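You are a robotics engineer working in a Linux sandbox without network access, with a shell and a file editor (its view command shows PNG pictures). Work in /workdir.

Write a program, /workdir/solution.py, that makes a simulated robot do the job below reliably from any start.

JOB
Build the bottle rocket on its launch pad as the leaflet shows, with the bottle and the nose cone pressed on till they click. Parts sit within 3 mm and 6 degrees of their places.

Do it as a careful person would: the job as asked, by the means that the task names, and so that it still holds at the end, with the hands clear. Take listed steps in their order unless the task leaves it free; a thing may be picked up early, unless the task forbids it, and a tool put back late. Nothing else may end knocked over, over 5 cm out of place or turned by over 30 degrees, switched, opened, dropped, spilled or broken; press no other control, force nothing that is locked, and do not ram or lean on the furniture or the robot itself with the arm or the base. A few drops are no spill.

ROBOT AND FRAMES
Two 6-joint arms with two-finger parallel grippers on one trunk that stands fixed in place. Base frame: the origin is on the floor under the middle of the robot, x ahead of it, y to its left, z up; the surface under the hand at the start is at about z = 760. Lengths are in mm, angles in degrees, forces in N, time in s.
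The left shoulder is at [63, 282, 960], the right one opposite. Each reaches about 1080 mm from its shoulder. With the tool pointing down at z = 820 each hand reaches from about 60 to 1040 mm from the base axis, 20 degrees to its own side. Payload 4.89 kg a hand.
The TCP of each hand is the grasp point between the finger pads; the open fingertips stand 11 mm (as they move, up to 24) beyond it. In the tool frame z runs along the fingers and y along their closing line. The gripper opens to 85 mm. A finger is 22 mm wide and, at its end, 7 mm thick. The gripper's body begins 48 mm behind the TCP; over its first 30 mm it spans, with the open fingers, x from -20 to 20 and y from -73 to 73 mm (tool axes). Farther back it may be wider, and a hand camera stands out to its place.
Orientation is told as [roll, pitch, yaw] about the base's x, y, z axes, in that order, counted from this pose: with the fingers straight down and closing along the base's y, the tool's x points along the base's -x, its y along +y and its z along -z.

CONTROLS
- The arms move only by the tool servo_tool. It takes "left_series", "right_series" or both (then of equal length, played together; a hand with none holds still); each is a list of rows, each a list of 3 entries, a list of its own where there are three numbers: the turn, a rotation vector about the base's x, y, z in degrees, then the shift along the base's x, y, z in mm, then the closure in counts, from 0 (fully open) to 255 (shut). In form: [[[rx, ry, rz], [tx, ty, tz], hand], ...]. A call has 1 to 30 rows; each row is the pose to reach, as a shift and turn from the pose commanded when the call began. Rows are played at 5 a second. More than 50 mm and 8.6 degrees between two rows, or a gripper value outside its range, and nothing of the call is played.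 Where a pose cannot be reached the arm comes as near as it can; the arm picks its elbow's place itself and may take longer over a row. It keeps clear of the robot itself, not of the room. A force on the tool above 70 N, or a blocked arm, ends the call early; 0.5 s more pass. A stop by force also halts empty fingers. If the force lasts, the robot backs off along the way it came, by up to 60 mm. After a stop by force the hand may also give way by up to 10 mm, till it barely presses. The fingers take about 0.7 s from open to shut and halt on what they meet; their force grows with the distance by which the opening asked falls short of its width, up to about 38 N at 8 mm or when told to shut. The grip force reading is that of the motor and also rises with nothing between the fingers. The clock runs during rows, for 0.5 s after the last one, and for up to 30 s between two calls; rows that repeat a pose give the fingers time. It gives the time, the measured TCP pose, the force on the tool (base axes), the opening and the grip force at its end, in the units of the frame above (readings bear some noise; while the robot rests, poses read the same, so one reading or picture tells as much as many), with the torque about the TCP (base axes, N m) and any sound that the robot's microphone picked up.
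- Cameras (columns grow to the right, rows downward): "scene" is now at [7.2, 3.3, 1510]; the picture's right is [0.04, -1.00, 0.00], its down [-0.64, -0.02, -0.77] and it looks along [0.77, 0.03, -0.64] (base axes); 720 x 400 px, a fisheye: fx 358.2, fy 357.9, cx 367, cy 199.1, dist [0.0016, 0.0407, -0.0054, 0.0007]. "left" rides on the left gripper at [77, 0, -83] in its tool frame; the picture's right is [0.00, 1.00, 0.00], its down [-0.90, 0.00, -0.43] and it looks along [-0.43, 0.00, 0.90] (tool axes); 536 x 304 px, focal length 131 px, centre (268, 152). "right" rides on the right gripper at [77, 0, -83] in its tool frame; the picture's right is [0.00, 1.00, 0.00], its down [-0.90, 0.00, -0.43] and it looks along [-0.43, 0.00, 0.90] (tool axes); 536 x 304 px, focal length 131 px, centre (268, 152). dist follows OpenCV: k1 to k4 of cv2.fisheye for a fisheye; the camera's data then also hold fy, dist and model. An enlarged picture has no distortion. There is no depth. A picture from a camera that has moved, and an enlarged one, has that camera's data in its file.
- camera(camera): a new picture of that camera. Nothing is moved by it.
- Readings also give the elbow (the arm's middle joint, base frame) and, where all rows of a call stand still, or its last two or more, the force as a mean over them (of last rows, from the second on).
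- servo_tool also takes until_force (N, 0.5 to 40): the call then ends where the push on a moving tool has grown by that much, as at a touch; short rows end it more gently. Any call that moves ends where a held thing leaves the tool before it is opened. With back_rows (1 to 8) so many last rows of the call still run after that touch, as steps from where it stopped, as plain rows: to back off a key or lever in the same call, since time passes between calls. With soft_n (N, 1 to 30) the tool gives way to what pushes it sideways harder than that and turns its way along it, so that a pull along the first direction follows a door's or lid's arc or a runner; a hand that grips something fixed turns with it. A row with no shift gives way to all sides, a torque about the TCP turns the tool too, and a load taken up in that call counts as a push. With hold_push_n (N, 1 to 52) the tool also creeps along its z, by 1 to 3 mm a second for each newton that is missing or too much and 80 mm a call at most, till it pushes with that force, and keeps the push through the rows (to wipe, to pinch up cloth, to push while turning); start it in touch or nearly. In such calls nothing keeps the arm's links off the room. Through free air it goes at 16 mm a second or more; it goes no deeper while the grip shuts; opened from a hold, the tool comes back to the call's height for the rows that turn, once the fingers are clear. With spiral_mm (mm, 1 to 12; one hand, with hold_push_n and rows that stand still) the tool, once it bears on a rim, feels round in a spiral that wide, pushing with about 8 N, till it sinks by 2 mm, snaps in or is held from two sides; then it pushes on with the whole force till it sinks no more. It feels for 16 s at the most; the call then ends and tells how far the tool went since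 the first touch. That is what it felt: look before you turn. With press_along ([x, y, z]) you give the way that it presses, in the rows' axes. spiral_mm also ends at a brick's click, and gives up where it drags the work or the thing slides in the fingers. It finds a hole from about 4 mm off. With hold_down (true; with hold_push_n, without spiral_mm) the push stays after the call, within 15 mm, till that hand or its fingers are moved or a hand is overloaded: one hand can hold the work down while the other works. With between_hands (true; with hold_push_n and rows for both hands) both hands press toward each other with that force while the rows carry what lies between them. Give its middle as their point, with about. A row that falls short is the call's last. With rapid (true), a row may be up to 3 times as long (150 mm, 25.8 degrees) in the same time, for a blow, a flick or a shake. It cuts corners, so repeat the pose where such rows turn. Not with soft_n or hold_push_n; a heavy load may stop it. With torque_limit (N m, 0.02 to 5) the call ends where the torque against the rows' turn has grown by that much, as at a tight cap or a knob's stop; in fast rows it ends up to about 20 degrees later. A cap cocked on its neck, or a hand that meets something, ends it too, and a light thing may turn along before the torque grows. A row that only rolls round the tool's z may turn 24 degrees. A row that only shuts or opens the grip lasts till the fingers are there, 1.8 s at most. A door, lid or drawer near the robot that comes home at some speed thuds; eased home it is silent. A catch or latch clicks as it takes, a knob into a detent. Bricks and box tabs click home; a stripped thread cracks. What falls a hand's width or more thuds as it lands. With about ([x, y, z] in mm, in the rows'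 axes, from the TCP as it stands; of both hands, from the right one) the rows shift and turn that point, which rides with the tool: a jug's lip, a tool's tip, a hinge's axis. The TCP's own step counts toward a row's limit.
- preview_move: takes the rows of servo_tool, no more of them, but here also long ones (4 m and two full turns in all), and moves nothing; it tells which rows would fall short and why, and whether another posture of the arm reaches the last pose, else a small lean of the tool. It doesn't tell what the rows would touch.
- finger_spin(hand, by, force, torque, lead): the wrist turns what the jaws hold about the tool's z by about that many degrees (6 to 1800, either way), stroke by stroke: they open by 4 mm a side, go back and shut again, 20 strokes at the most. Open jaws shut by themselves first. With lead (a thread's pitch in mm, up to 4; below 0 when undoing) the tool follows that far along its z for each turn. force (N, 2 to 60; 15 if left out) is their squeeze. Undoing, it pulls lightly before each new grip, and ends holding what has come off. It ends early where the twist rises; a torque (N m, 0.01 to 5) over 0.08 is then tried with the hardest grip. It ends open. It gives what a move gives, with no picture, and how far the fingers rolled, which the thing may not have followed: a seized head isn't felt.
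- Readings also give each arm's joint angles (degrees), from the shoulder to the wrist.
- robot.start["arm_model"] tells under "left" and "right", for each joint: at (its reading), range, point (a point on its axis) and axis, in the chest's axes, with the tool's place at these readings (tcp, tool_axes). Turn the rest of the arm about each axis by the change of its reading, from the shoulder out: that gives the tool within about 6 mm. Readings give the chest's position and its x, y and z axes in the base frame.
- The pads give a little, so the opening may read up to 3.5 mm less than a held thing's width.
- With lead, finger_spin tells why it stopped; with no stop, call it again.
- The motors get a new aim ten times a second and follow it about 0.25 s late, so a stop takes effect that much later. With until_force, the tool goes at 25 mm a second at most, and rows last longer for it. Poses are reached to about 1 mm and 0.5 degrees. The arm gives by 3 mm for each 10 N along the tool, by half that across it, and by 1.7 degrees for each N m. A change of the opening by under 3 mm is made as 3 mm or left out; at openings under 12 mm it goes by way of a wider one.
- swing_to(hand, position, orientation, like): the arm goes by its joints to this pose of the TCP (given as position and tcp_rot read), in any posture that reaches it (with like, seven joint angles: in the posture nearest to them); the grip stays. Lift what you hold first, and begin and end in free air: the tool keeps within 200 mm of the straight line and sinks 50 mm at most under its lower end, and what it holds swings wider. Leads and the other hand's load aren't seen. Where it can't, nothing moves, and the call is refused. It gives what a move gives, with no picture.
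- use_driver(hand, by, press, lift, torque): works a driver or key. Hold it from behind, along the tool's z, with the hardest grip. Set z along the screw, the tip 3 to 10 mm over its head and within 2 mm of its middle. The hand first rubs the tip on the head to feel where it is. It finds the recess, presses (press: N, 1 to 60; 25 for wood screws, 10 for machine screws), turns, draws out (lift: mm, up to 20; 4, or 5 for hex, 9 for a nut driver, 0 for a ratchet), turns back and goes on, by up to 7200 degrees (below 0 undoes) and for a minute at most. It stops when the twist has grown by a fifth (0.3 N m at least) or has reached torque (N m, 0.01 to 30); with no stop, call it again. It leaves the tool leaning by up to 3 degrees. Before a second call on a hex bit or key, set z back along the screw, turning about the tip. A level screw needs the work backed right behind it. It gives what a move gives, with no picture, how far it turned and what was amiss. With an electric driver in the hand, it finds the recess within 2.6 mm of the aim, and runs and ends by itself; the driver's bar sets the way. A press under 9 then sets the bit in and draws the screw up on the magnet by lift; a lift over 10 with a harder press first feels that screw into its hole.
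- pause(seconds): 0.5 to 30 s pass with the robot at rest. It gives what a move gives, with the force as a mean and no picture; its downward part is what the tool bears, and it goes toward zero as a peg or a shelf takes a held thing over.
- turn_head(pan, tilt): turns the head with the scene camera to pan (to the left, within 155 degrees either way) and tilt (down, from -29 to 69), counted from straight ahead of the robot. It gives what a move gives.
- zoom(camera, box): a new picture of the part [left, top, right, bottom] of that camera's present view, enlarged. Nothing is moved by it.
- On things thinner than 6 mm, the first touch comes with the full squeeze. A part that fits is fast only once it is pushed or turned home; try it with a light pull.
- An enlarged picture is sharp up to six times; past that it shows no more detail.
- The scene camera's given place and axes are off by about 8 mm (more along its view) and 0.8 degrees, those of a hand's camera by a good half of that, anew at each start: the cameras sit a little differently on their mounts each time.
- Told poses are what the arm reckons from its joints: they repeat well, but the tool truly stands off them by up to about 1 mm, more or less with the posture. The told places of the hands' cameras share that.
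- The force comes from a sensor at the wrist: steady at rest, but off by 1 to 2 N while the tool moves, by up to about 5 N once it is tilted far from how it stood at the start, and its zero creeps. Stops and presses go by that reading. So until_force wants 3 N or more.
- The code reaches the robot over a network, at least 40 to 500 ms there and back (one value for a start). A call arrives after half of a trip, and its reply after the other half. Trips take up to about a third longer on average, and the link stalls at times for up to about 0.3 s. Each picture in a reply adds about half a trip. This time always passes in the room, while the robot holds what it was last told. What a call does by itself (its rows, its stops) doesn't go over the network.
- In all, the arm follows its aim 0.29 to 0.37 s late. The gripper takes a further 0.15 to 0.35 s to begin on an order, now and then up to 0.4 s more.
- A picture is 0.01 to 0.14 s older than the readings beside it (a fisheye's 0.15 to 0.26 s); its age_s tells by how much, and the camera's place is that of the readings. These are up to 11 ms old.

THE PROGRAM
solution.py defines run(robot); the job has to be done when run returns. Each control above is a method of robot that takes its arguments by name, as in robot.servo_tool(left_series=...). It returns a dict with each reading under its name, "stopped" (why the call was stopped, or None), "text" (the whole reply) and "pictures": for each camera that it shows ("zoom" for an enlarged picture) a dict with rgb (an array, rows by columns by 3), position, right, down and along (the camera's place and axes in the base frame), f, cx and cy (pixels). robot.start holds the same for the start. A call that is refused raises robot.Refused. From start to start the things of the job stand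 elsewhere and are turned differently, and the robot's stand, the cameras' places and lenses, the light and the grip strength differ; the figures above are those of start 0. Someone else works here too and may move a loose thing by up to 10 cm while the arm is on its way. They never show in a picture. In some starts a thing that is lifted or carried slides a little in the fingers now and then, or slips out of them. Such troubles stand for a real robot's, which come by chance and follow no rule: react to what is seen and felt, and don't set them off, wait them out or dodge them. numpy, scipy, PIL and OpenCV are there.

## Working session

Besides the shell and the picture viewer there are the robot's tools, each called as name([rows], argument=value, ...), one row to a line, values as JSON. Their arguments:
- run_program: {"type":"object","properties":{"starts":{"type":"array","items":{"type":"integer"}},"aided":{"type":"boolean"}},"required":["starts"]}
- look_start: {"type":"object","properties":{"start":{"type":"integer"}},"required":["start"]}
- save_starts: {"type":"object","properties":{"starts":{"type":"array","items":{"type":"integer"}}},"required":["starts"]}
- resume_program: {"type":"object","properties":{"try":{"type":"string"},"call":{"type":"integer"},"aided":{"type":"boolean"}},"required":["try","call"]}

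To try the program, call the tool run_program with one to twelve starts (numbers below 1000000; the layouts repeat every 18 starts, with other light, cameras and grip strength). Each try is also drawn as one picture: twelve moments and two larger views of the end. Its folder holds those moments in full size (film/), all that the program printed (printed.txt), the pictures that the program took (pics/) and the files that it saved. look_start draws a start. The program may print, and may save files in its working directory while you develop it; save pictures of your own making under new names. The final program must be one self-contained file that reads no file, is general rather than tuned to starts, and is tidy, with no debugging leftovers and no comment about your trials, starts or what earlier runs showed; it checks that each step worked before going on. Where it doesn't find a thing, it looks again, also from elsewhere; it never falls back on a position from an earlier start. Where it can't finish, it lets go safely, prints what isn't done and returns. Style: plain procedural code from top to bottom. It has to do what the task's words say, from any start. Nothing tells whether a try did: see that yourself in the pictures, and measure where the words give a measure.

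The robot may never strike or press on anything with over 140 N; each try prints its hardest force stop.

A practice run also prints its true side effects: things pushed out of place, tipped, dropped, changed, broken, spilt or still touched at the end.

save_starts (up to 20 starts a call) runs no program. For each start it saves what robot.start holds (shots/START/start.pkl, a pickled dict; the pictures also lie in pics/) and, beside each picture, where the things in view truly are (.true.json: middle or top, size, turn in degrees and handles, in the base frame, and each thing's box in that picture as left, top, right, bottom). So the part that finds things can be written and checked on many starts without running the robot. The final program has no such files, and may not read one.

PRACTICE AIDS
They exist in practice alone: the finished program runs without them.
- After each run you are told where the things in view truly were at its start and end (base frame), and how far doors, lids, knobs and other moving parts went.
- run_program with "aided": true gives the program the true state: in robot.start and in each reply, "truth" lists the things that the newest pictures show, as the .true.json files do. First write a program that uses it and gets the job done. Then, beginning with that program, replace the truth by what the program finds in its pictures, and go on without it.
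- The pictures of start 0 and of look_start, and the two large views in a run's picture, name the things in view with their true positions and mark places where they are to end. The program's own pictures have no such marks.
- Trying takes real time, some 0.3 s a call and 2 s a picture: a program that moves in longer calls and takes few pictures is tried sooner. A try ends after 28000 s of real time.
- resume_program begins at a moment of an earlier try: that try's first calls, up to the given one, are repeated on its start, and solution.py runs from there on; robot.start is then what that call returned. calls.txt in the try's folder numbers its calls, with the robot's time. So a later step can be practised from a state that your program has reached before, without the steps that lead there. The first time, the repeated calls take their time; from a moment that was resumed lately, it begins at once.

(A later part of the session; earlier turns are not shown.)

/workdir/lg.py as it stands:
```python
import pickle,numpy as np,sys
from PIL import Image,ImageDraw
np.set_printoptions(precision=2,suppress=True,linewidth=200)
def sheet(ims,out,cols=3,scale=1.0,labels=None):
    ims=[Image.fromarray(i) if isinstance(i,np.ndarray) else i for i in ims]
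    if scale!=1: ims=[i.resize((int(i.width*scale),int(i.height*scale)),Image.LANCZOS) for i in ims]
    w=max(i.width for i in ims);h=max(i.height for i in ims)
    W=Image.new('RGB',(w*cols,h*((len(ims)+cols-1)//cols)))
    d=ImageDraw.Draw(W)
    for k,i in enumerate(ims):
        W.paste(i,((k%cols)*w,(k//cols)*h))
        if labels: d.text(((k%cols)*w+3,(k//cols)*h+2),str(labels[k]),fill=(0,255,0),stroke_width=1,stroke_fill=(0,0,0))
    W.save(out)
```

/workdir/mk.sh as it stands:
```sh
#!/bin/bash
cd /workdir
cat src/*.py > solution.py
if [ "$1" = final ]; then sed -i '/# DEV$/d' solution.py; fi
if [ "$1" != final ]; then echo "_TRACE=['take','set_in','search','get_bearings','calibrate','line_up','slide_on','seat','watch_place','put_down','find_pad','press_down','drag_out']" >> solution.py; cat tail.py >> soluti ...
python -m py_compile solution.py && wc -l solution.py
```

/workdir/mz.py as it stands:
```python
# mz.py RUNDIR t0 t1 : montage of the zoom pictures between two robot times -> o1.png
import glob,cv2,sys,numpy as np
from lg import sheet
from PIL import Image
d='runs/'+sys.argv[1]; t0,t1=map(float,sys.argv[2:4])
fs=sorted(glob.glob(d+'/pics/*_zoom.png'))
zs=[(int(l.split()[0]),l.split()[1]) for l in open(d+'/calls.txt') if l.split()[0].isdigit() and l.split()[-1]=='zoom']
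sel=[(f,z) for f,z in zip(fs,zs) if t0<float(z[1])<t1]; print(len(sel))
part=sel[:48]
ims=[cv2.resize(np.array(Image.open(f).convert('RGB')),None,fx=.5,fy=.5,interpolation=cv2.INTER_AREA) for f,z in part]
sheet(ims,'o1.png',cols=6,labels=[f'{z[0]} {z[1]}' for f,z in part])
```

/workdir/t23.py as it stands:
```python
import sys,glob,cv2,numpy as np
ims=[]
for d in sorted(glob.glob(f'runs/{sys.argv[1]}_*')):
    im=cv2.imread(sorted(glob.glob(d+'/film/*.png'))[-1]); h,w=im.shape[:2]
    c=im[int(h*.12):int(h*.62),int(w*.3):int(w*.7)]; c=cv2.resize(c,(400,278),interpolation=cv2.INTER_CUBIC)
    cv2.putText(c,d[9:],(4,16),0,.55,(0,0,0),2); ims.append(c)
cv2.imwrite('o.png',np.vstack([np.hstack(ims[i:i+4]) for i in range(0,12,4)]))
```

```bash
cd /workdir && grep -v '^  #' runs/042_start66/printed.txt | cut -c1-170 | sed -n 1,90p; python mz.py 042_start66 170 330
```

```text
    rec#13 pad [850.6 -50.7 760.2   0.    0. ] 
    rec#14 collar
    rec#14 collar
    rec#13 collar
    rec#13 collar
    rec#14 collar
    rec#13 red fin [861.1 -37.1 769.   90.2   0. ] 
    rec#15 red fin [886.1 139.7 769.   26.2   0. ] 
    rec#15 yellow fin [883.   84.9 769.    3.7   0. ]  [877.3 167.9 769.    7.6   0. ] 
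    rec#17 bottle [ 903.  -190.8  796.4  100.1   90.9] 
    rec#18 cone [ 830.3 -237.4  769.     0.     0. ] 
    see#22 yellow fin [877.7 167.6 769.    3.8   0. ] moved[0.8 3.9 0. ] share 0.48 
    see#23 yellow fin [883.   84.3 769.    3.8   0. ] moved[1.1 0.5 0. ] share 1.00 
    see#24 collar [850.9 -51.6 789.1  -0.4   0. ] moved[ 0.3 -0.9  0. ] share 0.87 
    rest [0.97, 0.92, 1.07]
    fallen#26 red fin [885.8 137.6 770.9  19.2  22.4] ny-0.38 share 0.98 
    rest [0.97, 0.67, 0.69]
    fallen#30 yellow fin [878.  163.8 769.3   3.4   5.4] ny-0.09 share 0.69 
SEARCH left red fin -> None
PLAN_PUTTING_RIGHT left red fin -> None
PLAN_PUTTING_RIGHT right red fin -> None
DRAG_OUT left red fin -> None
    see#42 yellow fin [883.1  84.9 769.    3.4   0. ] moved[1.1 1.1 0. ] share 1.00 
    see#43 yellow fin [876.4 160.3 769.6   0.9   5.4] moved[-1.5 -3.5  0.3] share 0.36 
    see#44 collar [851.1 -51.4 789.1  -0.5   0. ] moved[ 0.5 -0.7  0. ] share 0.79 
    rest [0.97, 1.09]
    fallen#46 red fin [836.   97.4 773.5  39.3  90.1] ny-1.00 share 0.77 
    rest [1.0, 0.84, 1.1]
    fallen#50 yellow fin [875.7 163.9 769.    3.2   0. ] ny0.00 share 0.73 
SEARCH left red fin -> None
PLAN_PUTTING_RIGHT left red fin -> (array([ 15. , -16.9,  31.5]), array([-0.,  1.,  0.]), 60.0)
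    see#56 red fin [836.2  97.3 772.9  39.4  90. ] moved[ 0.2 -0.1 -0.6] share 1.00 
    see#59 red fin [836.5  97.2 773.   39.4  89.9] moved[ 0.3 -0.1  0. ] share 1.00 
TAKE left red fin 60.0 -> True
    held#65 red fin [730.2  93.  813.2  89.6  89.8] moved[ 0.5  1.  -0.8] share 0.99 
PUT_DOWN left -> None
    see#73 yellow fin [883.1  84.9 769.    4.2   0. ] moved[1.2 1.2 0. ] share 1.00 
    see#74 yellow fin [877.2 164.6 769.    3.4   0. ] moved[1.5 0.7 0. ] share 0.98 
    rest [0.98, 1.02, 0.53]
    fallen#76 red fin [730.2  90.3 763.8  90.5  89.2] ny-1.00 share 0.59 
SEARCH left red fin -> None
PLAN_PUTTING_RIGHT left red fin -> (array([ 23.7, -19.2,  21.3]), array([ 0. ,  0.8, -0.6]), 52.3)
    see#82 red fin [730.3  90.5 764.4  90.1  89.6] moved[0.1 0.2 0.5] share 0.98 
    see#85 red fin [730.4  90.5 764.8  90.1  90. ] moved[0.1 0.  0.5] share 0.94 
TAKE left red fin 52.3 -> True
    held#91 red fin [683.6 112.7 810.2   0.4   1.1] moved[-0.1  2.2  0.6] share 0.97 
PUT_DOWN left -> None
    see#99 yellow fin [883.5  84.7 769.    4.2   0. ] moved[1.6 1.  0. ] share 1.00 
    see#100 yellow fin [877.4 164.5 769.    3.5   0. ] moved[1.7 0.6 0. ] share 0.98 
    see#101 collar [852.5 -51.4 789.1  -0.5   0. ] moved[ 1.9 -0.7  0. ] share 0.82 
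    rest [1.0, 1.1, 0.84]
    fallen#103 red fin [683.9 109.8 760.   -0.6   0. ] ny0.00 share 0.99 
SEARCH left red fin -> None
PLAN_STEP left red fin on the right -> (array([21.,  0., 48.]), 34)
    see#109 red fin [683.  109.4 760.   -0.4   0. ] moved[-0.9 -0.4  0. ] share 0.94 
    see#112 red fin [683.3 109.2 759.9   1.9   0. ] moved[ 0.3 -0.1 -0.1] share 0.64 
TAKE left red fin 4.7 -> True
    see#119 collar [850.  -50.9 789.4  -0.3   0.1] moved[-0.6 -0.3  0.3] share 0.78 
    see#119 collar [850.  -51.  789.4  -0.3   0.1] moved[-0.  -0.1  0.1] share 0.78 
    see#120 collar [850.1 -50.9 789.9  -0.4   0.1] moved[0.2 0.1 0.5] share 0.84 
    see#120 collar [850.1 -50.9 789.9  -0.4   0.1] moved[0.  0.  0.1] share 0.83 
    see#121 collar [850.  -51.1 789.7  -0.4   0.1] moved[-0.2 -0.3 -0.3] share 0.87 
    held#122 red fin [850.5 -75.6 873.2 -89.8   1.1] moved[-0.  -1.1  1.1] share 0.77 
    see#124 collar [849.9 -51.3 790.3  -0.3   0.2] moved[-0.3 -0.5  0.4] share 0.81 
    see#124 collar [849.9 -51.3 790.4  -0.3   0.2] moved[0. 0. 0.] share 0.82 
    see#125 collar [849.6 -51.2 789.9  -0.3   0.2] moved[-0.2  0.1 -0.5] share 0.79 
    held#126 red fin [850.1 -75.3 839.8 -90.2   0.1] moved[-0.   0.1  0. ] share 0.80 
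    see#130 collar [849.3 -51.2 790.3  -0.2   0.2] moved[-0.5  0.1 -0.1] share 0.47 
    see#130 collar [849.3 -51.2 790.3  -0.2   0.2] moved[-0. -0.  0.] share 0.48 
SITS red fin on the right [ 1.3  0.8 -1. ] [ 0.6  0.8 -0.3] 0.62
SEAT red fin on the right -> True
SEARCH left yellow fin -> None
PLAN_STEP left yellow fin in front -> (array([21.,  0., 48.]), 0)
    see#138 yellow fin [875.4 163.7 769.1   3.5   0. ] moved[-0.3 -0.2  0.1] share 1.00 
    see#141 yellow fin [875.  163.5 769.1   3.4   0. ] moved[-0.3 -0.3  0.1] share 0.96 
TAKE left yellow fin 4.7 -> True
    see#149 collar [849.1 -51.5 790.1  -0.1   0.2] moved[-0.2 -0.4 -0.2] share 0.68 
    see#149 collar [849.1 -51.5 790.1  -0.1   0.2] moved[ 0.  0. -0.] share 0.68 
    see#150 collar [849.9 -51.1 790.3  -0.1   0.2] moved[0.8 0.4 0.2] share 0.93 
    see#150 collar [849.9 -51.1 790.3  -0.1   0.2] moved[0. 0. 0.] share 0.93 
    see#151 collar [849.2 -51.2 790.1  -0.1   0.2] moved[-0.7 -0.2 -0.3] share 0.76 
    held#152 yellow fin [ 826.2  -50.6  874.1 -179.3    0.7] moved[-0.4 -0.1 -0.2] share 0.86 
    see#154 collar [849.4 -51.1 790.4  -0.1   0.2] moved[-0.5 -0.1  0.1] share 0.91 
    see#154 collar [849.4 -51.1 790.4  -0.1   0.2] moved[-0.  0.  0.] share 0.91 
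    see#155 collar [849.3 -51.4 789.9  -0.1   0.2] moved[-0.2 -0.2 -0.5] share 0.67 
    held#156 yellow fin [ 825.7  -50.8  839.9 -179.6    0.3] moved[-0.1  0.2  0.3] share 0.88 
    see#160 collar [849.3 -51.5 790.5  -0.9   0.3] moved[-0.1 -0.4  0.1] share 0.85 
    see#160 collar [849.4 -51.5 790.5  -0.9   0.3] moved[0. 0. 0.] share 0.85 
SITS yellow fin in front [ 0.2 -0.2 -0.1] [-0.1  0.4  0.3] 0.77
SEAT yellow fin in front -> True
31
```

View /workdir/o1.png

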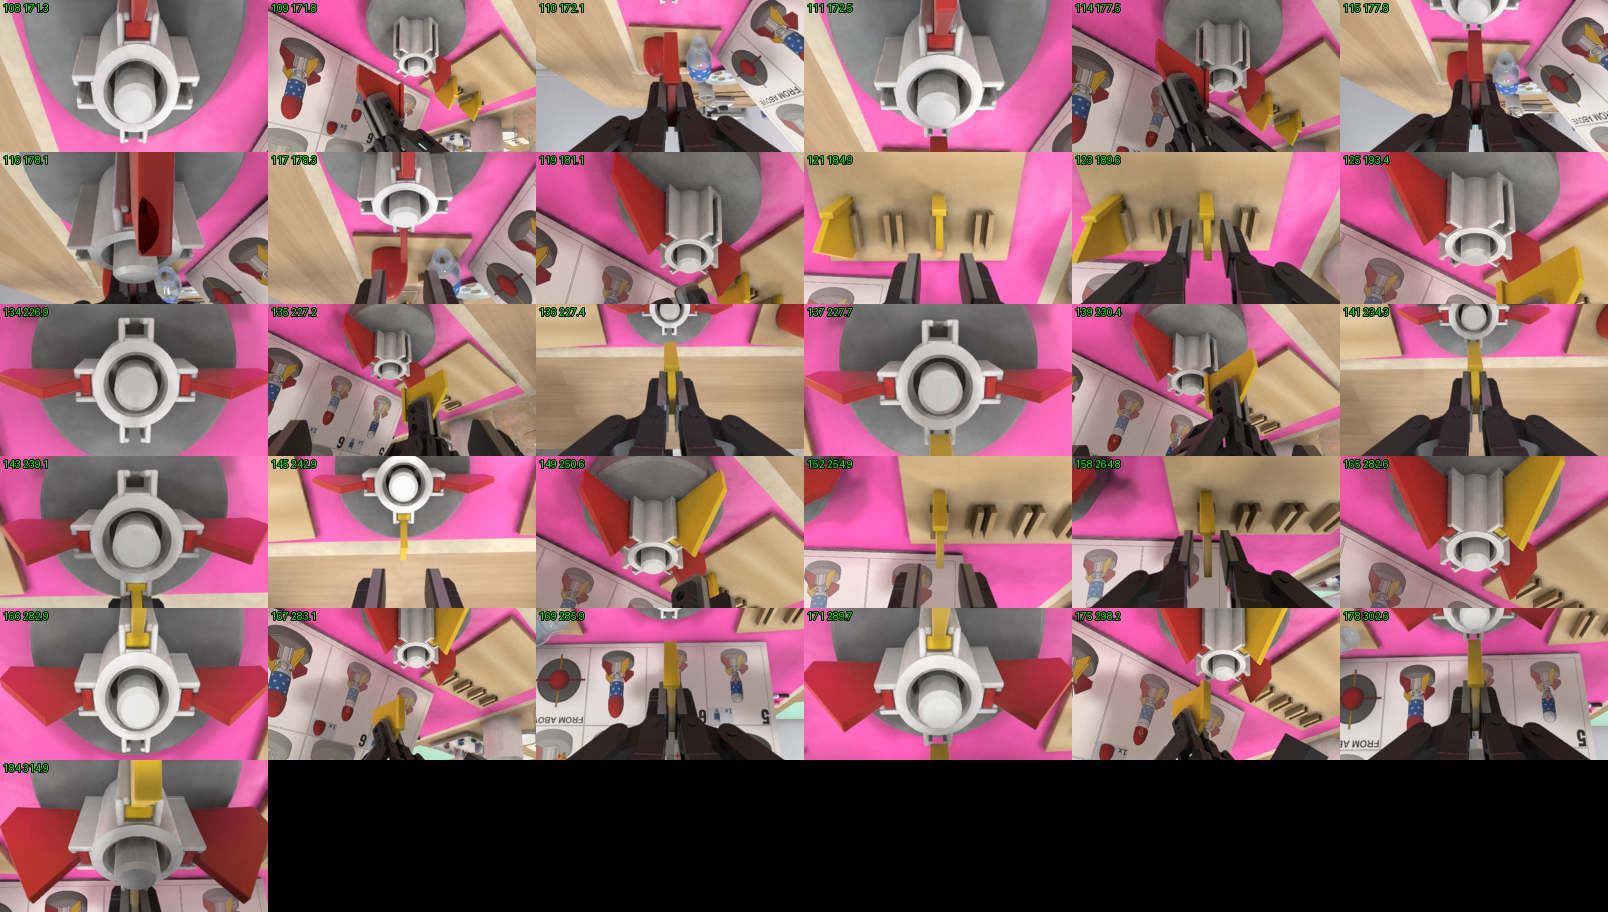

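```bash
cd /workdir && ./mk.sh final; grep -n -i "DEV\|report\|truth\|_TRACE\|open(" solution.py; awk 'length>120' solution.py; cp solution.py solution_v6.py; rm -rf src_v6; cp -r src src_v6
```

```text
1612 solution.py
```

run_program(starts=[68,69,70,71,72,73,74,75,76,77,78,79])

```text
start 68: the program ran to its end; ended at 412 s after 248 calls; force stops 0; side effects: none; picture: runs/043_start68/film.png
truly, at the start (base frame, mm): launch pad middle [772.0, -51.0, 802.0], turned -83.0 degrees; fin collar middle [762.0, 131.0, 791.0], turned 31.0 degrees; rocket fin middle [858.0, 196.0, 800.0], turned -10.0 degrees; rocket fin middle [851.0, 156.0, 800.0], turned -10.0 degrees; rocket fin middle [844.0, 117.0, 800.0], turned -10.0 degrees; rocket fin middle [837.0, 77.0, 800.0], turned -10.0 degrees; rocket bottle middle [859.0, -248.0, 794.0], turned -124.0 degrees; nose cone middle [775.0, -246.0, 805.0], turned -85.0 degrees; glue gun switch middle [815.0, -466.0, 846.0], turned to -12.0 degrees (shut -12.0, open 12.0); rocket second parts board middle [810.0, -281.0, 772.0], turned -85.0 degrees; hot glue stick middle [815.0, -536.0, 865.0], turned 0.0 degrees; hot glue gun middle [815.0, -496.0, 815.0], turned 90.0 degrees; glue gun trigger middle [815.0, -505.0, 804.0], slid to -0.0 (shut 0.0, open 10.0); short bottle sleeve middle [775.0, 355.0, 804.0], turned -90.0 degrees; hot glue stick middle [927.0, -495.0, 813.0], turned 61.0 degrees; rocket first parts board middle [806.0, 144.0, 770.0], turned -100.0 degrees
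truly, at the end (base frame, mm): launch pad middle [772.0, -51.0, 802.0], turned -83.0 degrees; fin collar middle [771.0, -51.0, 812.0], turned -1.0 degrees; rocket fin middle [772.0, -4.0, 824.0], turned 89.0 degrees; rocket fin middle [724.0, -51.0, 824.0], turned 179.0 degrees; rocket fin middle [771.0, -99.0, 824.0], turned -91.0 degrees; rocket fin middle [819.0, -52.0, 824.0], turned -1.0 degrees; rocket bottle middle [771.0, -51.0, 892.0], turned -143.0 degrees; nose cone middle [771.0, -51.0, 979.0], turned -70.0 degrees; short bottle sleeve middle [775.0, 355.0, 804.0], turned -90.0 degrees; tall bottle sleeve middle [775.0, 485.0, 817.0], turned -90.0 degrees; glue gun switch middle [815.0, -466.0, 846.0], turned to -12.0 degrees (shut -12.0, open 12.0); rocket second parts board middle [810.0, -281.0, 772.0], turned -85.0 degrees; hot glue gun middle [815.0, -496.0, 815.0], turned 90.0 degrees; glue gun trigger middle [815.0, -505.0, 804.0], slid to -0.0 (shut 0.0, open 10.0); rocket first parts board middle [806.0, 144.0, 770.0], turned -100.0 degrees; plain bank tube middle [905.0, 360.0, 810.0], turned -90.0 degrees
truly, parts that move: glue gun switch turns from -12 (shut) to 12 (open) degrees: -12 at the start, -12 to -12 on the way, -12 at the end; glue gun trigger slides from 0 (shut) to 10 (open) mm: -0 at the start, -0 to -0 on the way, -0 at the end
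The rocket is built.

start 69: the program ran to its end; ended at 422 s after 243 calls; force stops 0; side effects: none; picture: runs/043_start69/film.png
truly, at the start (base frame, mm): launch pad middle [718.0, 24.0, 802.0], turned -81.0 degrees; fin collar middle [662.0, 222.0, 791.0], turned -95.0 degrees; rocket fin middle [751.0, 275.0, 800.0], turned -5.0 degrees; rocket fin middle [748.0, 235.0, 800.0], turned -5.0 degrees; rocket fin middle [744.0, 195.0, 800.0], turned -5.0 degrees; rocket fin middle [741.0, 155.0, 800.0], turned -5.0 degrees; rocket bottle middle [775.0, -178.0, 794.0], turned -32.0 degrees; nose cone middle [676.0, -192.0, 805.0], turned -89.0 degrees; short bottle sleeve middle [675.0, 405.0, 804.0], turned -90.0 degrees; tall bottle sleeve middle [675.0, 535.0, 817.0], turned -90.0 degrees; plain bank tube middle [805.0, 410.0, 810.0], turned -90.0 degrees; rocket second parts board middle [708.0, -230.0, 772.0], turned -89.0 degrees; slotted card lid middle [805.0, 540.0, 767.0], turned -90.0 degrees; rocket first parts board middle [704.0, 219.0, 770.0], turned -95.0 degrees; glue gun switch middle [715.0, -416.0, 846.0], turned to -12.0 degrees (shut -12.0, open 12.0); leaflet middle [920.0, -40.0, 893.0], turned -90.0 degrees
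truly, at the end (base frame, mm): launch pad middle [716.0, 22.0, 802.0], turned -83.0 degrees; fin collar middle [716.0, 21.0, 812.0], turned -90.0 degrees; rocket fin middle [717.0, 69.0, 824.0], turned 90.0 degrees; rocket fin middle [668.0, 22.0, 824.0], turned 180.0 degrees; rocket fin middle [716.0, -26.0, 824.0], turned -90.0 degrees; rocket fin middle [764.0, 21.0, 824.0], turned 0.0 degrees; rocket bottle middle [716.0, 21.0, 892.0], turned -133.0 degrees; nose cone middle [716.0, 21.0, 979.0], turned -72.0 degrees; short bottle sleeve middle [675.0, 405.0, 804.0], turned -90.0 degrees; hot glue stick middle [715.0, -486.0, 865.0], turned 0.0 degrees; hot glue gun middle [715.0, -446.0, 815.0], turned 90.0 degrees; glue gun trigger middle [715.0, -455.0, 804.0], slid to -0.0 (shut 0.0, open 10.0); tall bottle sleeve middle [675.0, 535.0, 817.0], turned -90.0 degrees; rocket second parts board middle [708.0, -230.0, 772.0], turned -89.0 degrees; rocket first parts board middle [704.0, 219.0, 770.0], turned -95.0 degrees; plain bank tube middle [805.0, 410.0, 810.0], turned -90.0 degrees
truly, parts that move: glue gun switch turns from -12 (shut) to 12 (open) degrees: -12 at the start, -12 to -12 on the way, -12 at the end; glue gun trigger slides from 0 (shut) to 10 (open) mm: -0 at the start, -0 to -0 on the way, -0 at the end
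The rocket is built.

start 70: the program ran to its end; ended at 505 s after 253 calls; force stops 0; side effects: none; picture: runs/043_start70/film.png
truly, at the start (base frame, mm): launch pad middle [746.0, 123.0, 802.0], turned -97.0 degrees; fin collar middle [717.0, 305.0, 791.0], turned -90.0 degrees; rocket fin middle [802.0, 365.0, 800.0], turned 0.0 degrees; rocket fin middle [802.0, 325.0, 800.0], turned 0.0 degrees; rocket fin middle [802.0, 285.0, 800.0], turned 0.0 degrees; rocket fin middle [802.0, 245.0, 800.0], turned 0.0 degrees; rocket bottle middle [798.0, -59.0, 794.0], turned 170.0 degrees; nose cone middle [724.0, -72.0, 805.0], turned -94.0 degrees; rocket second parts board middle [753.0, -112.0, 772.0], turned -94.0 degrees; short bottle sleeve middle [725.0, 505.0, 804.0], turned -90.0 degrees; glue gun switch middle [765.0, -316.0, 846.0], turned to -12.0 degrees (shut -12.0, open 12.0); rocket first parts board middle [760.0, 305.0, 770.0], turned -90.0 degrees; hot glue stick middle [765.0, -386.0, 865.0], turned 0.0 degrees; hot glue gun middle [765.0, -346.0, 815.0], turned 90.0 degrees; tall bottle sleeve middle [725.0, 635.0, 817.0], turned -90.0 degrees; plain bank tube middle [855.0, 510.0, 810.0], turned -90.0 degrees
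truly, at the end (base frame, mm): launch pad middle [746.0, 123.0, 802.0], turned -97.0 degrees; fin collar middle [746.0, 123.0, 812.0], turned -90.0 degrees; rocket fin middle [746.0, 171.0, 824.0], turned 90.0 degrees; rocket fin middle [698.0, 123.0, 824.0], turned -180.0 degrees; rocket fin middle [746.0, 76.0, 824.0], turned -90.0 degrees; rocket fin middle [794.0, 124.0, 824.0], turned 0.0 degrees; rocket bottle middle [746.0, 123.0, 892.0], turned -102.0 degrees; nose cone middle [746.0, 123.0, 979.0], turned -86.0 degrees; hot glue stick middle [765.0, -386.0, 865.0], turned 0.0 degrees; glue gun switch middle [765.0, -316.0, 846.0], turned to -12.0 degrees (shut -12.0, open 12.0); hot glue gun middle [765.0, -346.0, 815.0], turned 90.0 degrees; short bottle sleeve middle [725.0, 505.0, 804.0], turned -90.0 degrees; rocket first parts board middle [760.0, 304.0, 770.0], turned -90.0 degrees; rocket second parts board middle [752.0, -110.0, 772.0], turned -94.0 degrees; hot glue stick middle [877.0, -345.0, 813.0], turned 61.0 degrees; tall bottle sleeve middle [725.0, 635.0, 817.0], turned -90.0 degrees
truly, parts that move: glue gun switch turns from -12 (shut) to 12 (open) degrees: -12 at the start, -12 to -12 on the way, -12 at the end; glue gun trigger slides from 0 (shut) to 10 (open) mm: -0 at the start, -0 to -0 on the way, -0 at the end
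The rocket is built.

start 71: the program ran to its end; ended at 829 s after 400 calls; force stops 0; side effects: none; picture: runs/043_start71/film.png
truly, at the start (base frame, mm): launch pad middle [854.0, 35.0, 802.0], turned -107.0 degrees; fin collar middle [818.0, 284.0, 791.0], turned -164.0 degrees; rocket fin middle [898.0, 324.0, 800.0], turned 4.0 degrees; rocket fin middle [901.0, 284.0, 800.0], turned 4.0 degrees; rocket fin middle [903.0, 244.0, 800.0], turned 4.0 degrees; rocket fin middle [906.0, 204.0, 800.0], turned 4.0 degrees; rocket bottle middle [857.0, -222.0, 795.0], turned 81.0 degrees; nose cone middle [820.0, -122.0, 805.0], turned -86.0 degrees; short bottle sleeve middle [825.0, 455.0, 804.0], turned -90.0 degrees; rocket first parts board middle [860.0, 262.0, 770.0], turned -86.0 degrees; tall bottle sleeve middle [825.0, 585.0, 817.0], turned -90.0 degrees; glue gun switch middle [865.0, -366.0, 846.0], turned to -12.0 degrees (shut -12.0, open 12.0); plain bank tube middle [955.0, 460.0, 810.0], turned -90.0 degrees; rocket second parts board middle [855.0, -158.0, 772.0], turned -86.0 degrees; hot glue gun middle [865.0, -396.0, 815.0], turned 90.0 degrees; slotted card lid middle [955.0, 590.0, 767.0], turned -90.0 degrees
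truly, at the end (base frame, mm): launch pad middle [854.0, 35.0, 802.0], turned -107.0 degrees; fin collar middle [855.0, 35.0, 812.0], turned -180.0 degrees; rocket fin middle [854.0, 83.0, 824.0], turned 90.0 degrees; rocket fin middle [807.0, 34.0, 824.0], turned -180.0 degrees; rocket fin middle [855.0, -13.0, 824.0], turned -90.0 degrees; rocket fin middle [902.0, 35.0, 824.0], turned 0.0 degrees; rocket bottle middle [855.0, 35.0, 892.0], turned -151.0 degrees; nose cone middle [855.0, 35.0, 979.0], turned -85.0 degrees; short bottle sleeve middle [825.0, 455.0, 804.0], turned -90.0 degrees; hot glue gun middle [865.0, -396.0, 815.0], turned 90.0 degrees; rocket first parts board middle [862.0, 261.0, 770.0], turned -86.0 degrees; tall bottle sleeve middle [825.0, 585.0, 817.0], turned -90.0 degrees; rocket second parts board middle [855.0, -158.0, 772.0], turned -86.0 degrees
truly, parts that move: glue gun switch turns from -12 (shut) to 12 (open) degrees: -12 at the start, -12 to -12 on the way, -12 at the end; glue gun trigger slides from 0 (shut) to 10 (open) mm: -0 at the start, -0 to -0 on the way, -0 at the end
The red fin has slipped out of the fingers.
The red fin has slipped out of the fingers.
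The red fin has slipped out of the fingers.
The rocket is built.

start 72: the program ran to its end; ended at 508 s after 251 calls; force stops 0; side effects: none; picture: runs/043_start72/film.png
truly, at the start (base frame, mm): launch pad middle [871.0, 57.0, 802.0], turned -82.0 degrees; fin collar middle [811.0, 206.0, 791.0], turned 140.0 degrees; rocket fin middle [881.0, 324.0, 800.0], turned 5.0 degrees; rocket fin middle [884.0, 284.0, 800.0], turned 5.0 degrees; rocket fin middle [888.0, 244.0, 800.0], turned 5.0 degrees; rocket fin middle [891.0, 204.0, 800.0], turned 5.0 degrees; rocket bottle middle [839.0, -219.0, 794.0], turned 4.0 degrees; nose cone middle [828.0, -117.0, 805.0], turned -90.0 degrees; short bottle sleeve middle [825.0, 455.0, 804.0], turned -90.0 degrees; rocket first parts board middle [845.0, 260.0, 770.0], turned -85.0 degrees; glue gun switch middle [865.0, -366.0, 846.0], turned to -12.0 degrees (shut -12.0, open 12.0); tall bottle sleeve middle [825.0, 585.0, 817.0], turned -90.0 degrees; rocket second parts board middle [860.0, -155.0, 772.0], turned -90.0 degrees; hot glue stick middle [865.0, -436.0, 865.0], turned 0.0 degrees
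truly, at the end (base frame, mm): launch pad middle [871.0, 57.0, 802.0], turned -83.0 degrees; fin collar middle [871.0, 57.0, 812.0], turned 92.0 degrees; rocket fin middle [870.0, 105.0, 824.0], turned 92.0 degrees; rocket fin middle [823.0, 56.0, 824.0], turned -178.0 degrees; rocket fin middle [873.0, 10.0, 824.0], turned -88.0 degrees; rocket fin middle [919.0, 59.0, 824.0], turned 2.0 degrees; rocket bottle middle [871.0, 57.0, 892.0], turned -135.0 degrees; nose cone middle [871.0, 57.0, 979.0], turned -88.0 degrees; glue gun switch middle [865.0, -366.0, 846.0], turned to -12.0 degrees (shut -12.0, open 12.0); short bottle sleeve middle [825.0, 455.0, 804.0], turned -90.0 degrees; hot glue stick middle [865.0, -436.0, 865.0], turned 0.0 degrees; hot glue gun middle [865.0, -396.0, 815.0], turned 90.0 degrees; glue gun trigger middle [865.0, -405.0, 804.0], slid to -0.0 (shut 0.0, open 10.0); rocket first parts board middle [845.0, 260.0, 770.0], turned -85.0 degrees; tall bottle sleeve middle [825.0, 585.0, 817.0], turned -90.0 degrees; rocket second parts board middle [860.0, -155.0, 772.0], turned -90.0 degrees
truly, parts that move: glue gun switch turns from -12 (shut) to 12 (open) degrees: -12 at the start, -12 to -12 on the way, -12 at the end; glue gun trigger slides from 0 (shut) to 10 (open) mm: -0 at the start, -0 to -0 on the way, -0 at the end
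The rocket is built.

start 73: the program ran to its end; ended at 449 s after 248 calls; force stops 0; side effects: none; picture: runs/043_start73/film.png
truly, at the start (base frame, mm): launch pad middle [853.0, 47.0, 802.0], turned -85.0 degrees; fin collar middle [818.0, 245.0, 791.0], turned -88.0 degrees; rocket fin middle [901.0, 308.0, 800.0], turned 2.0 degrees; rocket fin middle [902.0, 268.0, 800.0], turned 2.0 degrees; rocket fin middle [904.0, 228.0, 800.0], turned 2.0 degrees; rocket fin middle [905.0, 189.0, 800.0], turned 2.0 degrees; rocket bottle middle [859.0, -209.0, 794.0], turned 50.0 degrees; nose cone middle [828.0, -117.0, 805.0], turned -90.0 degrees; glue gun switch middle [865.0, -366.0, 846.0], turned to -12.0 degrees (shut -12.0, open 12.0)
truly, at the end (base frame, mm): launch pad middle [853.0, 47.0, 802.0], turned -85.0 degrees; fin collar middle [853.0, 47.0, 812.0], turned -90.0 degrees; rocket fin middle [854.0, 95.0, 824.0], turned 90.0 degrees; rocket fin middle [806.0, 47.0, 824.0], turned 180.0 degrees; rocket fin middle [853.0, 0.0, 824.0], turned -90.0 degrees; rocket fin middle [901.0, 47.0, 824.0], turned 0.0 degrees; rocket bottle middle [853.0, 47.0, 892.0], turned -133.0 degrees; nose cone middle [853.0, 47.0, 979.0], turned -89.0 degrees; glue gun switch middle [865.0, -366.0, 846.0], turned to -12.0 degrees (shut -12.0, open 12.0); short bottle sleeve middle [825.0, 455.0, 804.0], turned -90.0 degrees; hot glue stick middle [865.0, -436.0, 865.0], turned 0.0 degrees; hot glue gun middle [865.0, -396.0, 815.0], turned 90.0 degrees; rocket first parts board middle [861.0, 247.0, 770.0], turned -88.0 degrees; tall bottle sleeve middle [825.0, 585.0, 817.0], turned -90.0 degrees; rocket second parts board middle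 [860.0, -155.0, 772.0], turned -90.0 degrees
truly, parts that move: glue gun switch turns from -12 (shut) to 12 (open) degrees: -12 at the start, -12 to -12 on the way, -12 at the end; glue gun trigger slides from 0 (shut) to 10 (open) mm: -0 at the start, -0 to -0 on the way, -0 at the end
The rocket is built.

start 74: the program ran to its end; ended at 481 s after 256 calls; force stops 0; side effects: none; picture: runs/043_start74/film.png
truly, at the start (base frame, mm): launch pad middle [674.0, 75.0, 802.0], turned -98.0 degrees; fin collar middle [662.0, 257.0, 791.0], turned -87.0 degrees; rocket fin middle [744.0, 320.0, 800.0], turned 3.0 degrees; rocket fin middle [746.0, 280.0, 800.0], turned 3.0 degrees; rocket fin middle [748.0, 241.0, 800.0], turned 3.0 degrees; rocket fin middle [749.0, 201.0, 800.0], turned 3.0 degrees; rocket bottle middle [746.0, -86.0, 795.0], turned 152.0 degrees; nose cone middle [680.0, -148.0, 805.0], turned -85.0 degrees; short bottle sleeve middle [675.0, 455.0, 804.0], turned -90.0 degrees; rocket second parts board middle [715.0, -183.0, 772.0], turned -85.0 degrees; glue gun switch middle [715.0, -366.0, 846.0], turned to -12.0 degrees (shut -12.0, open 12.0); tall bottle sleeve middle [675.0, 585.0, 817.0], turned -90.0 degrees; hot glue stick middle [715.0, -436.0, 865.0], turned 0.0 degrees; plain bank tube middle [805.0, 460.0, 810.0], turned -90.0 degrees; hot glue gun middle [715.0, -396.0, 815.0], turned 90.0 degrees; rocket first parts board middle [705.0, 259.0, 770.0], turned -87.0 degrees
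truly, at the end (base frame, mm): launch pad middle [674.0, 75.0, 802.0], turned -98.0 degrees; fin collar middle [674.0, 75.0, 812.0], turned -91.0 degrees; rocket fin middle [675.0, 123.0, 824.0], turned 89.0 degrees; rocket fin middle [626.0, 75.0, 824.0], turned 179.0 degrees; rocket fin middle [673.0, 27.0, 824.0], turned -91.0 degrees; rocket fin middle [722.0, 74.0, 824.0], turned -1.0 degrees; rocket bottle middle [674.0, 75.0, 892.0], turned 153.0 degrees; nose cone middle [674.0, 75.0, 979.0], turned -55.0 degrees; glue gun switch middle [715.0, -366.0, 846.0], turned to -12.0 degrees (shut -12.0, open 12.0); short bottle sleeve middle [675.0, 455.0, 804.0], turned -90.0 degrees; hot glue gun middle [715.0, -396.0, 815.0], turned 90.0 degrees; glue gun trigger middle [715.0, -405.0, 804.0], slid to -0.0 (shut 0.0, open 10.0); rocket first parts board middle [705.0, 259.0, 770.0], turned -87.0 degrees; rocket second parts board middle [715.0, -183.0, 772.0], turned -85.0 degrees; tall bottle sleeve middle [675.0, 585.0, 817.0], turned -90.0 degrees; hot glue stick middle [827.0, -395.0, 813.0], turned 61.0 degrees
truly, parts that move: glue gun switch turns from -12 (shut) to 12 (open) degrees: -12 at the start, -12 to -12 on the way, -12 at the end; glue gun trigger slides from 0 (shut) to 10 (open) mm: -0 at the start, -0 to -0 on the way, -0 at the end
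The rocket is built.

start 75: the program ran to its end; ended at 477 s after 271 calls; force stops 0; side effects: none; picture: runs/043_start75/film.png
truly, at the start (base frame, mm): launch pad middle [819.0, -22.0, 802.0], turned -83.0 degrees; fin collar middle [772.0, 214.0, 791.0], turned -106.0 degrees; rocket fin middle [852.0, 215.0, 800.0], turned 0.0 degrees; rocket fin middle [852.0, 175.0, 800.0], turned 0.0 degrees; rocket fin middle [852.0, 135.0, 800.0], turned 0.0 degrees; rocket fin middle [852.0, 95.0, 800.0], turned 0.0 degrees; rocket bottle middle [866.0, -199.0, 794.0], turned 144.0 degrees; nose cone middle [776.0, -223.0, 805.0], turned -91.0 degrees; short bottle sleeve middle [775.0, 355.0, 804.0], turned -90.0 degrees; rocket first parts board middle [810.0, 155.0, 770.0], turned -90.0 degrees; tall bottle sleeve middle [775.0, 485.0, 817.0], turned -90.0 degrees; plain bank tube middle [905.0, 360.0, 810.0], turned -90.0 degrees; rocket second parts board middle [807.0, -261.0, 772.0], turned -91.0 degrees
truly, at the end (base frame, mm): launch pad middle [819.0, -22.0, 802.0], turned -83.0 degrees; fin collar middle [819.0, -22.0, 812.0], turned -89.0 degrees; rocket fin middle [819.0, 26.0, 824.0], turned 91.0 degrees; rocket fin middle [772.0, -22.0, 824.0], turned -179.0 degrees; rocket fin middle [820.0, -69.0, 824.0], turned -89.0 degrees; rocket fin middle [867.0, -21.0, 824.0], turned 1.0 degrees; rocket bottle middle [819.0, -22.0, 892.0], turned -133.0 degrees; nose cone middle [819.0, -22.0, 979.0], turned -159.0 degrees; short bottle sleeve middle [775.0, 355.0, 804.0], turned -90.0 degrees; tall bottle sleeve middle [775.0, 485.0, 817.0], turned -90.0 degrees; glue gun switch middle [815.0, -466.0, 846.0], turned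 to -12.0 degrees (shut -12.0, open 12.0); rocket second parts board middle [807.0, -261.0, 772.0], turned -91.0 degrees; hot glue gun middle [815.0, -496.0, 815.0], turned 90.0 degrees; rocket first parts board middle [810.0, 154.0, 770.0], turned -90.0 degrees; plain bank tube middle [905.0, 360.0, 810.0], turned -90.0 degrees
truly, parts that move: glue gun switch turns from -12 (shut) to 12 (open) degrees: -12 at the start, -12 to -12 on the way, -12 at the end; glue gun trigger slides from 0 (shut) to 10 (open) mm: -0 at the start, -0 to -0 on the way, -0 at the end
The cone has slipped out of the fingers.
The rocket is built.

start 76: the program ran to its end; ended at 414 s after 247 calls; force stops 0; side effects: none; picture: runs/043_start76/film.png
truly, at the start (base frame, mm): launch pad middle [790.0, 39.0, 802.0], turned -78.0 degrees; fin collar middle [765.0, 229.0, 791.0], turned -83.0 degrees; rocket fin middle [842.0, 299.0, 800.0], turned 7.0 degrees; rocket fin middle [847.0, 260.0, 800.0], turned 7.0 degrees; rocket fin middle [851.0, 220.0, 800.0], turned 7.0 degrees; rocket fin middle [856.0, 180.0, 800.0], turned 7.0 degrees; rocket bottle middle [853.0, -205.0, 842.0], turned -86.0 degrees; nose cone middle [781.0, -130.0, 805.0], turned -86.0 degrees; rocket first parts board middle [808.0, 235.0, 770.0], turned -83.0 degrees; short bottle sleeve middle [775.0, 455.0, 804.0], turned -90.0 degrees; glue gun switch middle [815.0, -366.0, 846.0], turned to -12.0 degrees (shut -12.0, open 12.0)
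truly, at the end (base frame, mm): launch pad middle [790.0, 39.0, 802.0], turned -78.0 degrees; fin collar middle [791.0, 40.0, 812.0], turned -88.0 degrees; rocket fin middle [789.0, 87.0, 824.0], turned 92.0 degrees; rocket fin middle [743.0, 38.0, 824.0], turned -178.0 degrees; rocket fin middle [792.0, -8.0, 824.0], turned -88.0 degrees; rocket fin middle [838.0, 41.0, 824.0], turned 2.0 degrees; rocket bottle middle [791.0, 40.0, 892.0], turned -75.0 degrees; nose cone middle [791.0, 40.0, 979.0], turned -84.0 degrees; glue gun switch middle [815.0, -366.0, 846.0], turned to -12.0 degrees (shut -12.0, open 12.0); hot glue stick middle [815.0, -436.0, 865.0], turned 0.0 degrees; short bottle sleeve middle [775.0, 455.0, 804.0], turned -90.0 degrees; hot glue gun middle [815.0, -396.0, 815.0], turned 90.0 degrees; rocket first parts board middle [808.0, 235.0, 770.0], turned -83.0 degrees; tall bottle sleeve middle [775.0, 585.0, 817.0], turned -90.0 degrees; rocket second parts board middle [816.0, -165.0, 772.0], turned -86.0 degrees
truly, parts that move: glue gun switch turns from -12 (shut) to 12 (open) degrees: -12 at the start, -12 to -12 on the way, -12 at the end; glue gun trigger slides from 0 (shut) to 10 (open) mm: -0 at the start, -0 to -0 on the way, -0 at the end
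The rocket is built.

start 77: the program ran to its end; ended at 416 s after 252 calls; force stops 0; side effects: none; picture: runs/043_start77/film.png
truly, at the start (base frame, mm): launch pad middle [779.0, 99.0, 802.0], turned -94.0 degrees; fin collar middle [717.0, 305.0, 791.0], turned -90.0 degrees; rocket fin middle [802.0, 365.0, 800.0], turned 0.0 degrees; rocket fin middle [802.0, 325.0, 800.0], turned 0.0 degrees; rocket fin middle [802.0, 285.0, 800.0], turned 0.0 degrees; rocket fin middle [802.0, 245.0, 800.0], turned 0.0 degrees; rocket bottle middle [795.0, -147.0, 842.0], turned -90.0 degrees; nose cone middle [728.0, -67.0, 805.0], turned -90.0 degrees; glue gun switch middle [765.0, -316.0, 846.0], turned to -12.0 degrees (shut -12.0, open 12.0); short bottle sleeve middle [725.0, 505.0, 804.0], turned -90.0 degrees; rocket second parts board middle [760.0, -105.0, 772.0], turned -90.0 degrees; hot glue stick middle [765.0, -386.0, 865.0], turned 0.0 degrees; rocket first parts board middle [760.0, 305.0, 770.0], turned -90.0 degrees; hot glue gun middle [765.0, -346.0, 815.0], turned 90.0 degrees; tall bottle sleeve middle [725.0, 635.0, 817.0], turned -90.0 degrees; plain bank tube middle [855.0, 510.0, 810.0], turned -90.0 degrees
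truly, at the end (base frame, mm): launch pad middle [779.0, 99.0, 802.0], turned -94.0 degrees; fin collar middle [779.0, 99.0, 812.0], turned -90.0 degrees; rocket fin middle [779.0, 147.0, 824.0], turned 90.0 degrees; rocket fin middle [731.0, 99.0, 824.0], turned -180.0 degrees; rocket fin middle [779.0, 52.0, 824.0], turned -90.0 degrees; rocket fin middle [827.0, 100.0, 824.0], turned 0.0 degrees; rocket bottle middle [779.0, 99.0, 892.0], turned -70.0 degrees; nose cone middle [779.0, 99.0, 979.0], turned -75.0 degrees; hot glue stick middle [765.0, -386.0, 865.0], turned 0.0 degrees; glue gun switch middle [765.0, -316.0, 846.0], turned to -12.0 degrees (shut -12.0, open 12.0); hot glue gun middle [765.0, -346.0, 815.0], turned 90.0 degrees; short bottle sleeve middle [725.0, 505.0, 804.0], turned -90.0 degrees; rocket first parts board middle [760.0, 305.0, 770.0], turned -90.0 degrees; hot glue stick middle [877.0, -345.0, 813.0], turned 61.0 degrees; rocket second parts board middle [760.0, -105.0, 772.0], turned -90.0 degrees; tall bottle sleeve middle [725.0, 635.0, 817.0], turned -90.0 degrees
truly, parts that move: glue gun switch turns from -12 (shut) to 12 (open) degrees: -12 at the start, -12 to -12 on the way, -12 at the end; glue gun trigger slides from 0 (shut) to 10 (open) mm: -0 at the start, -0 to -0 on the way, -0 at the end; hot plate switch turns from -12 (shut) to 12 (open) degrees: -12 at the start, -12 to -12 on the way, -12 at the end
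The rocket is built.

start 78: the program ran to its end; ended at 448 s after 247 calls; force stops 0; side effects: none; picture: runs/043_start78/film.png
truly, at the start (base frame, mm): launch pad middle [867.0, 30.0, 802.0], turned -84.0 degrees; fin collar middle [811.0, 176.0, 791.0], turned 139.0 degrees; rocket fin middle [891.0, 301.0, 800.0], turned 1.0 degrees; rocket fin middle [892.0, 262.0, 800.0], turned 1.0 degrees; rocket fin middle [893.0, 222.0, 800.0], turned 1.0 degrees; rocket fin middle [894.0, 182.0, 800.0], turned 1.0 degrees; rocket bottle middle [830.0, -212.0, 794.0], turned 81.0 degrees; nose cone middle [828.0, -117.0, 805.0], turned -90.0 degrees; short bottle sleeve middle [825.0, 455.0, 804.0], turned -90.0 degrees; rocket first parts board middle [851.0, 240.0, 770.0], turned -89.0 degrees
truly, at the end (base frame, mm): launch pad middle [869.0, 31.0, 802.0], turned -85.0 degrees; fin collar middle [869.0, 32.0, 812.0], turned -180.0 degrees; rocket fin middle [869.0, 80.0, 824.0], turned 90.0 degrees; rocket fin middle [821.0, 32.0, 824.0], turned -180.0 degrees; rocket fin middle [870.0, -16.0, 824.0], turned -90.0 degrees; rocket fin middle [917.0, 32.0, 824.0], turned 0.0 degrees; rocket bottle middle [869.0, 32.0, 892.0], turned -134.0 degrees; nose cone middle [869.0, 32.0, 979.0], turned -89.0 degrees; glue gun switch middle [865.0, -366.0, 846.0], turned to -12.0 degrees (shut -12.0, open 12.0); short bottle sleeve middle [825.0, 455.0, 804.0], turned -90.0 degrees; hot glue stick middle [865.0, -436.0, 865.0], turned 0.0 degrees; hot glue gun middle [865.0, -396.0, 815.0], turned 90.0 degrees; glue gun trigger middle [865.0, -405.0, 804.0], slid to -0.0 (shut 0.0, open 10.0); rocket first parts board middle [851.0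, 241.0, 770.0], turned -88.0 degrees; tall bottle sleeve middle [825.0, 585.0, 817.0], turned -90.0 degrees; rocket second parts board middle [860.0, -155.0, 772.0], turned -90.0 degrees
truly, parts that move: glue gun switch turns from -12 (shut) to 12 (open) degrees: -12 at the start, -12 to -12 on the way, -12 at the end; glue gun trigger slides from 0 (shut) to 10 (open) mm: -0 at the start, -0 to -0 on the way, -0 at the end
The rocket is built.

start 79: the program ran to its end; ended at 419 s after 250 calls; force stops 0; side effects: none; picture: runs/043_start79/film.png
truly, at the start (base frame, mm): launch pad middle [841.0, 86.0, 802.0], turned -91.0 degrees; fin collar middle [770.0, 368.0, 791.0], turned -174.0 degrees; rocket fin middle [853.0, 357.0, 800.0], turned -1.0 degrees; rocket fin middle [853.0, 317.0, 800.0], turned -1.0 degrees; rocket fin middle [852.0, 277.0, 800.0], turned -1.0 degrees; rocket fin middle [852.0, 237.0, 800.0], turned -1.0 degrees; rocket bottle middle [749.0, -160.0, 794.0], turned -143.0 degrees; nose cone middle [775.0, -73.0, 805.0], turned -90.0 degrees; glue gun switch middle [815.0, -316.0, 846.0], turned to -12.0 degrees (shut -12.0, open 12.0); hot glue stick middle [815.0, -386.0, 865.0], turned 0.0 degrees; rocket second parts board middle [807.0, -110.0, 772.0], turned -90.0 degrees; hot glue gun middle [815.0, -346.0, 815.0], turned 90.0 degrees; glue gun trigger middle [815.0, -355.0, 804.0], slid to -0.0 (shut 0.0, open 10.0); short bottle sleeve middle [775.0, 505.0, 804.0], turned -90.0 degrees; rocket first parts board middle [811.0, 298.0, 770.0], turned -91.0 degrees; hot glue stick middle [927.0, -345.0, 813.0], turned 61.0 degrees
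truly, at the end (base frame, mm): launch pad middle [842.0, 86.0, 802.0], turned -91.0 degrees; fin collar middle [842.0, 86.0, 812.0], turned -179.0 degrees; rocket fin middle [841.0, 134.0, 824.0], turned 91.0 degrees; rocket fin middle [794.0, 85.0, 824.0], turned -179.0 degrees; rocket fin middle [843.0, 38.0, 824.0], turned -89.0 degrees; rocket fin middle [890.0, 87.0, 824.0], turned 1.0 degrees; rocket bottle middle [842.0, 86.0, 892.0], turned -131.0 degrees; nose cone middle [842.0, 86.0, 979.0], turned -69.0 degrees; hot glue stick middle [815.0, -386.0, 865.0], turned 0.0 degrees; glue gun switch middle [815.0, -316.0, 846.0], turned to -12.0 degrees (shut -12.0, open 12.0); hot glue gun middle [815.0, -346.0, 815.0], turned 90.0 degrees; glue gun trigger middle [815.0, -355.0, 804.0], slid to -0.0 (shut 0.0, open 10.0); short bottle sleeve middle [775.0, 505.0, 804.0], turned -90.0 degrees; rocket first parts board middle [811.0, 299.0, 770.0], turned -90.0 degrees; rocket second parts board middle [807.0, -110.0, 772.0], turned -90.0 degrees; tall bottle sleeve middle [775.0, 635.0, 817.0], turned -90.0 degrees
truly, parts that move: glue gun switch turns from -12 (shut) to 12 (open) degrees: -12 at the start, -12 to -12 on the way, -12 at the end; glue gun trigger slides from 0 (shut) to 10 (open) mm: -0 at the start, -0 to -0 on the way, -0 at the end; hot plate switch turns from -12 (shut) to 12 (open) degrees: -12 at the start, -12 to -12 on the way, -12 at the end
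The rocket is built.
```

```bash
cd /workdir && python t23.py 043; grep -n "pause" runs/043_start71/calls.txt; python mz.py 043_start71 95 330
```

```text
60:60 111.8 s pause
148:148 305.3 s pause
172:172 349.0 s pause
39
```

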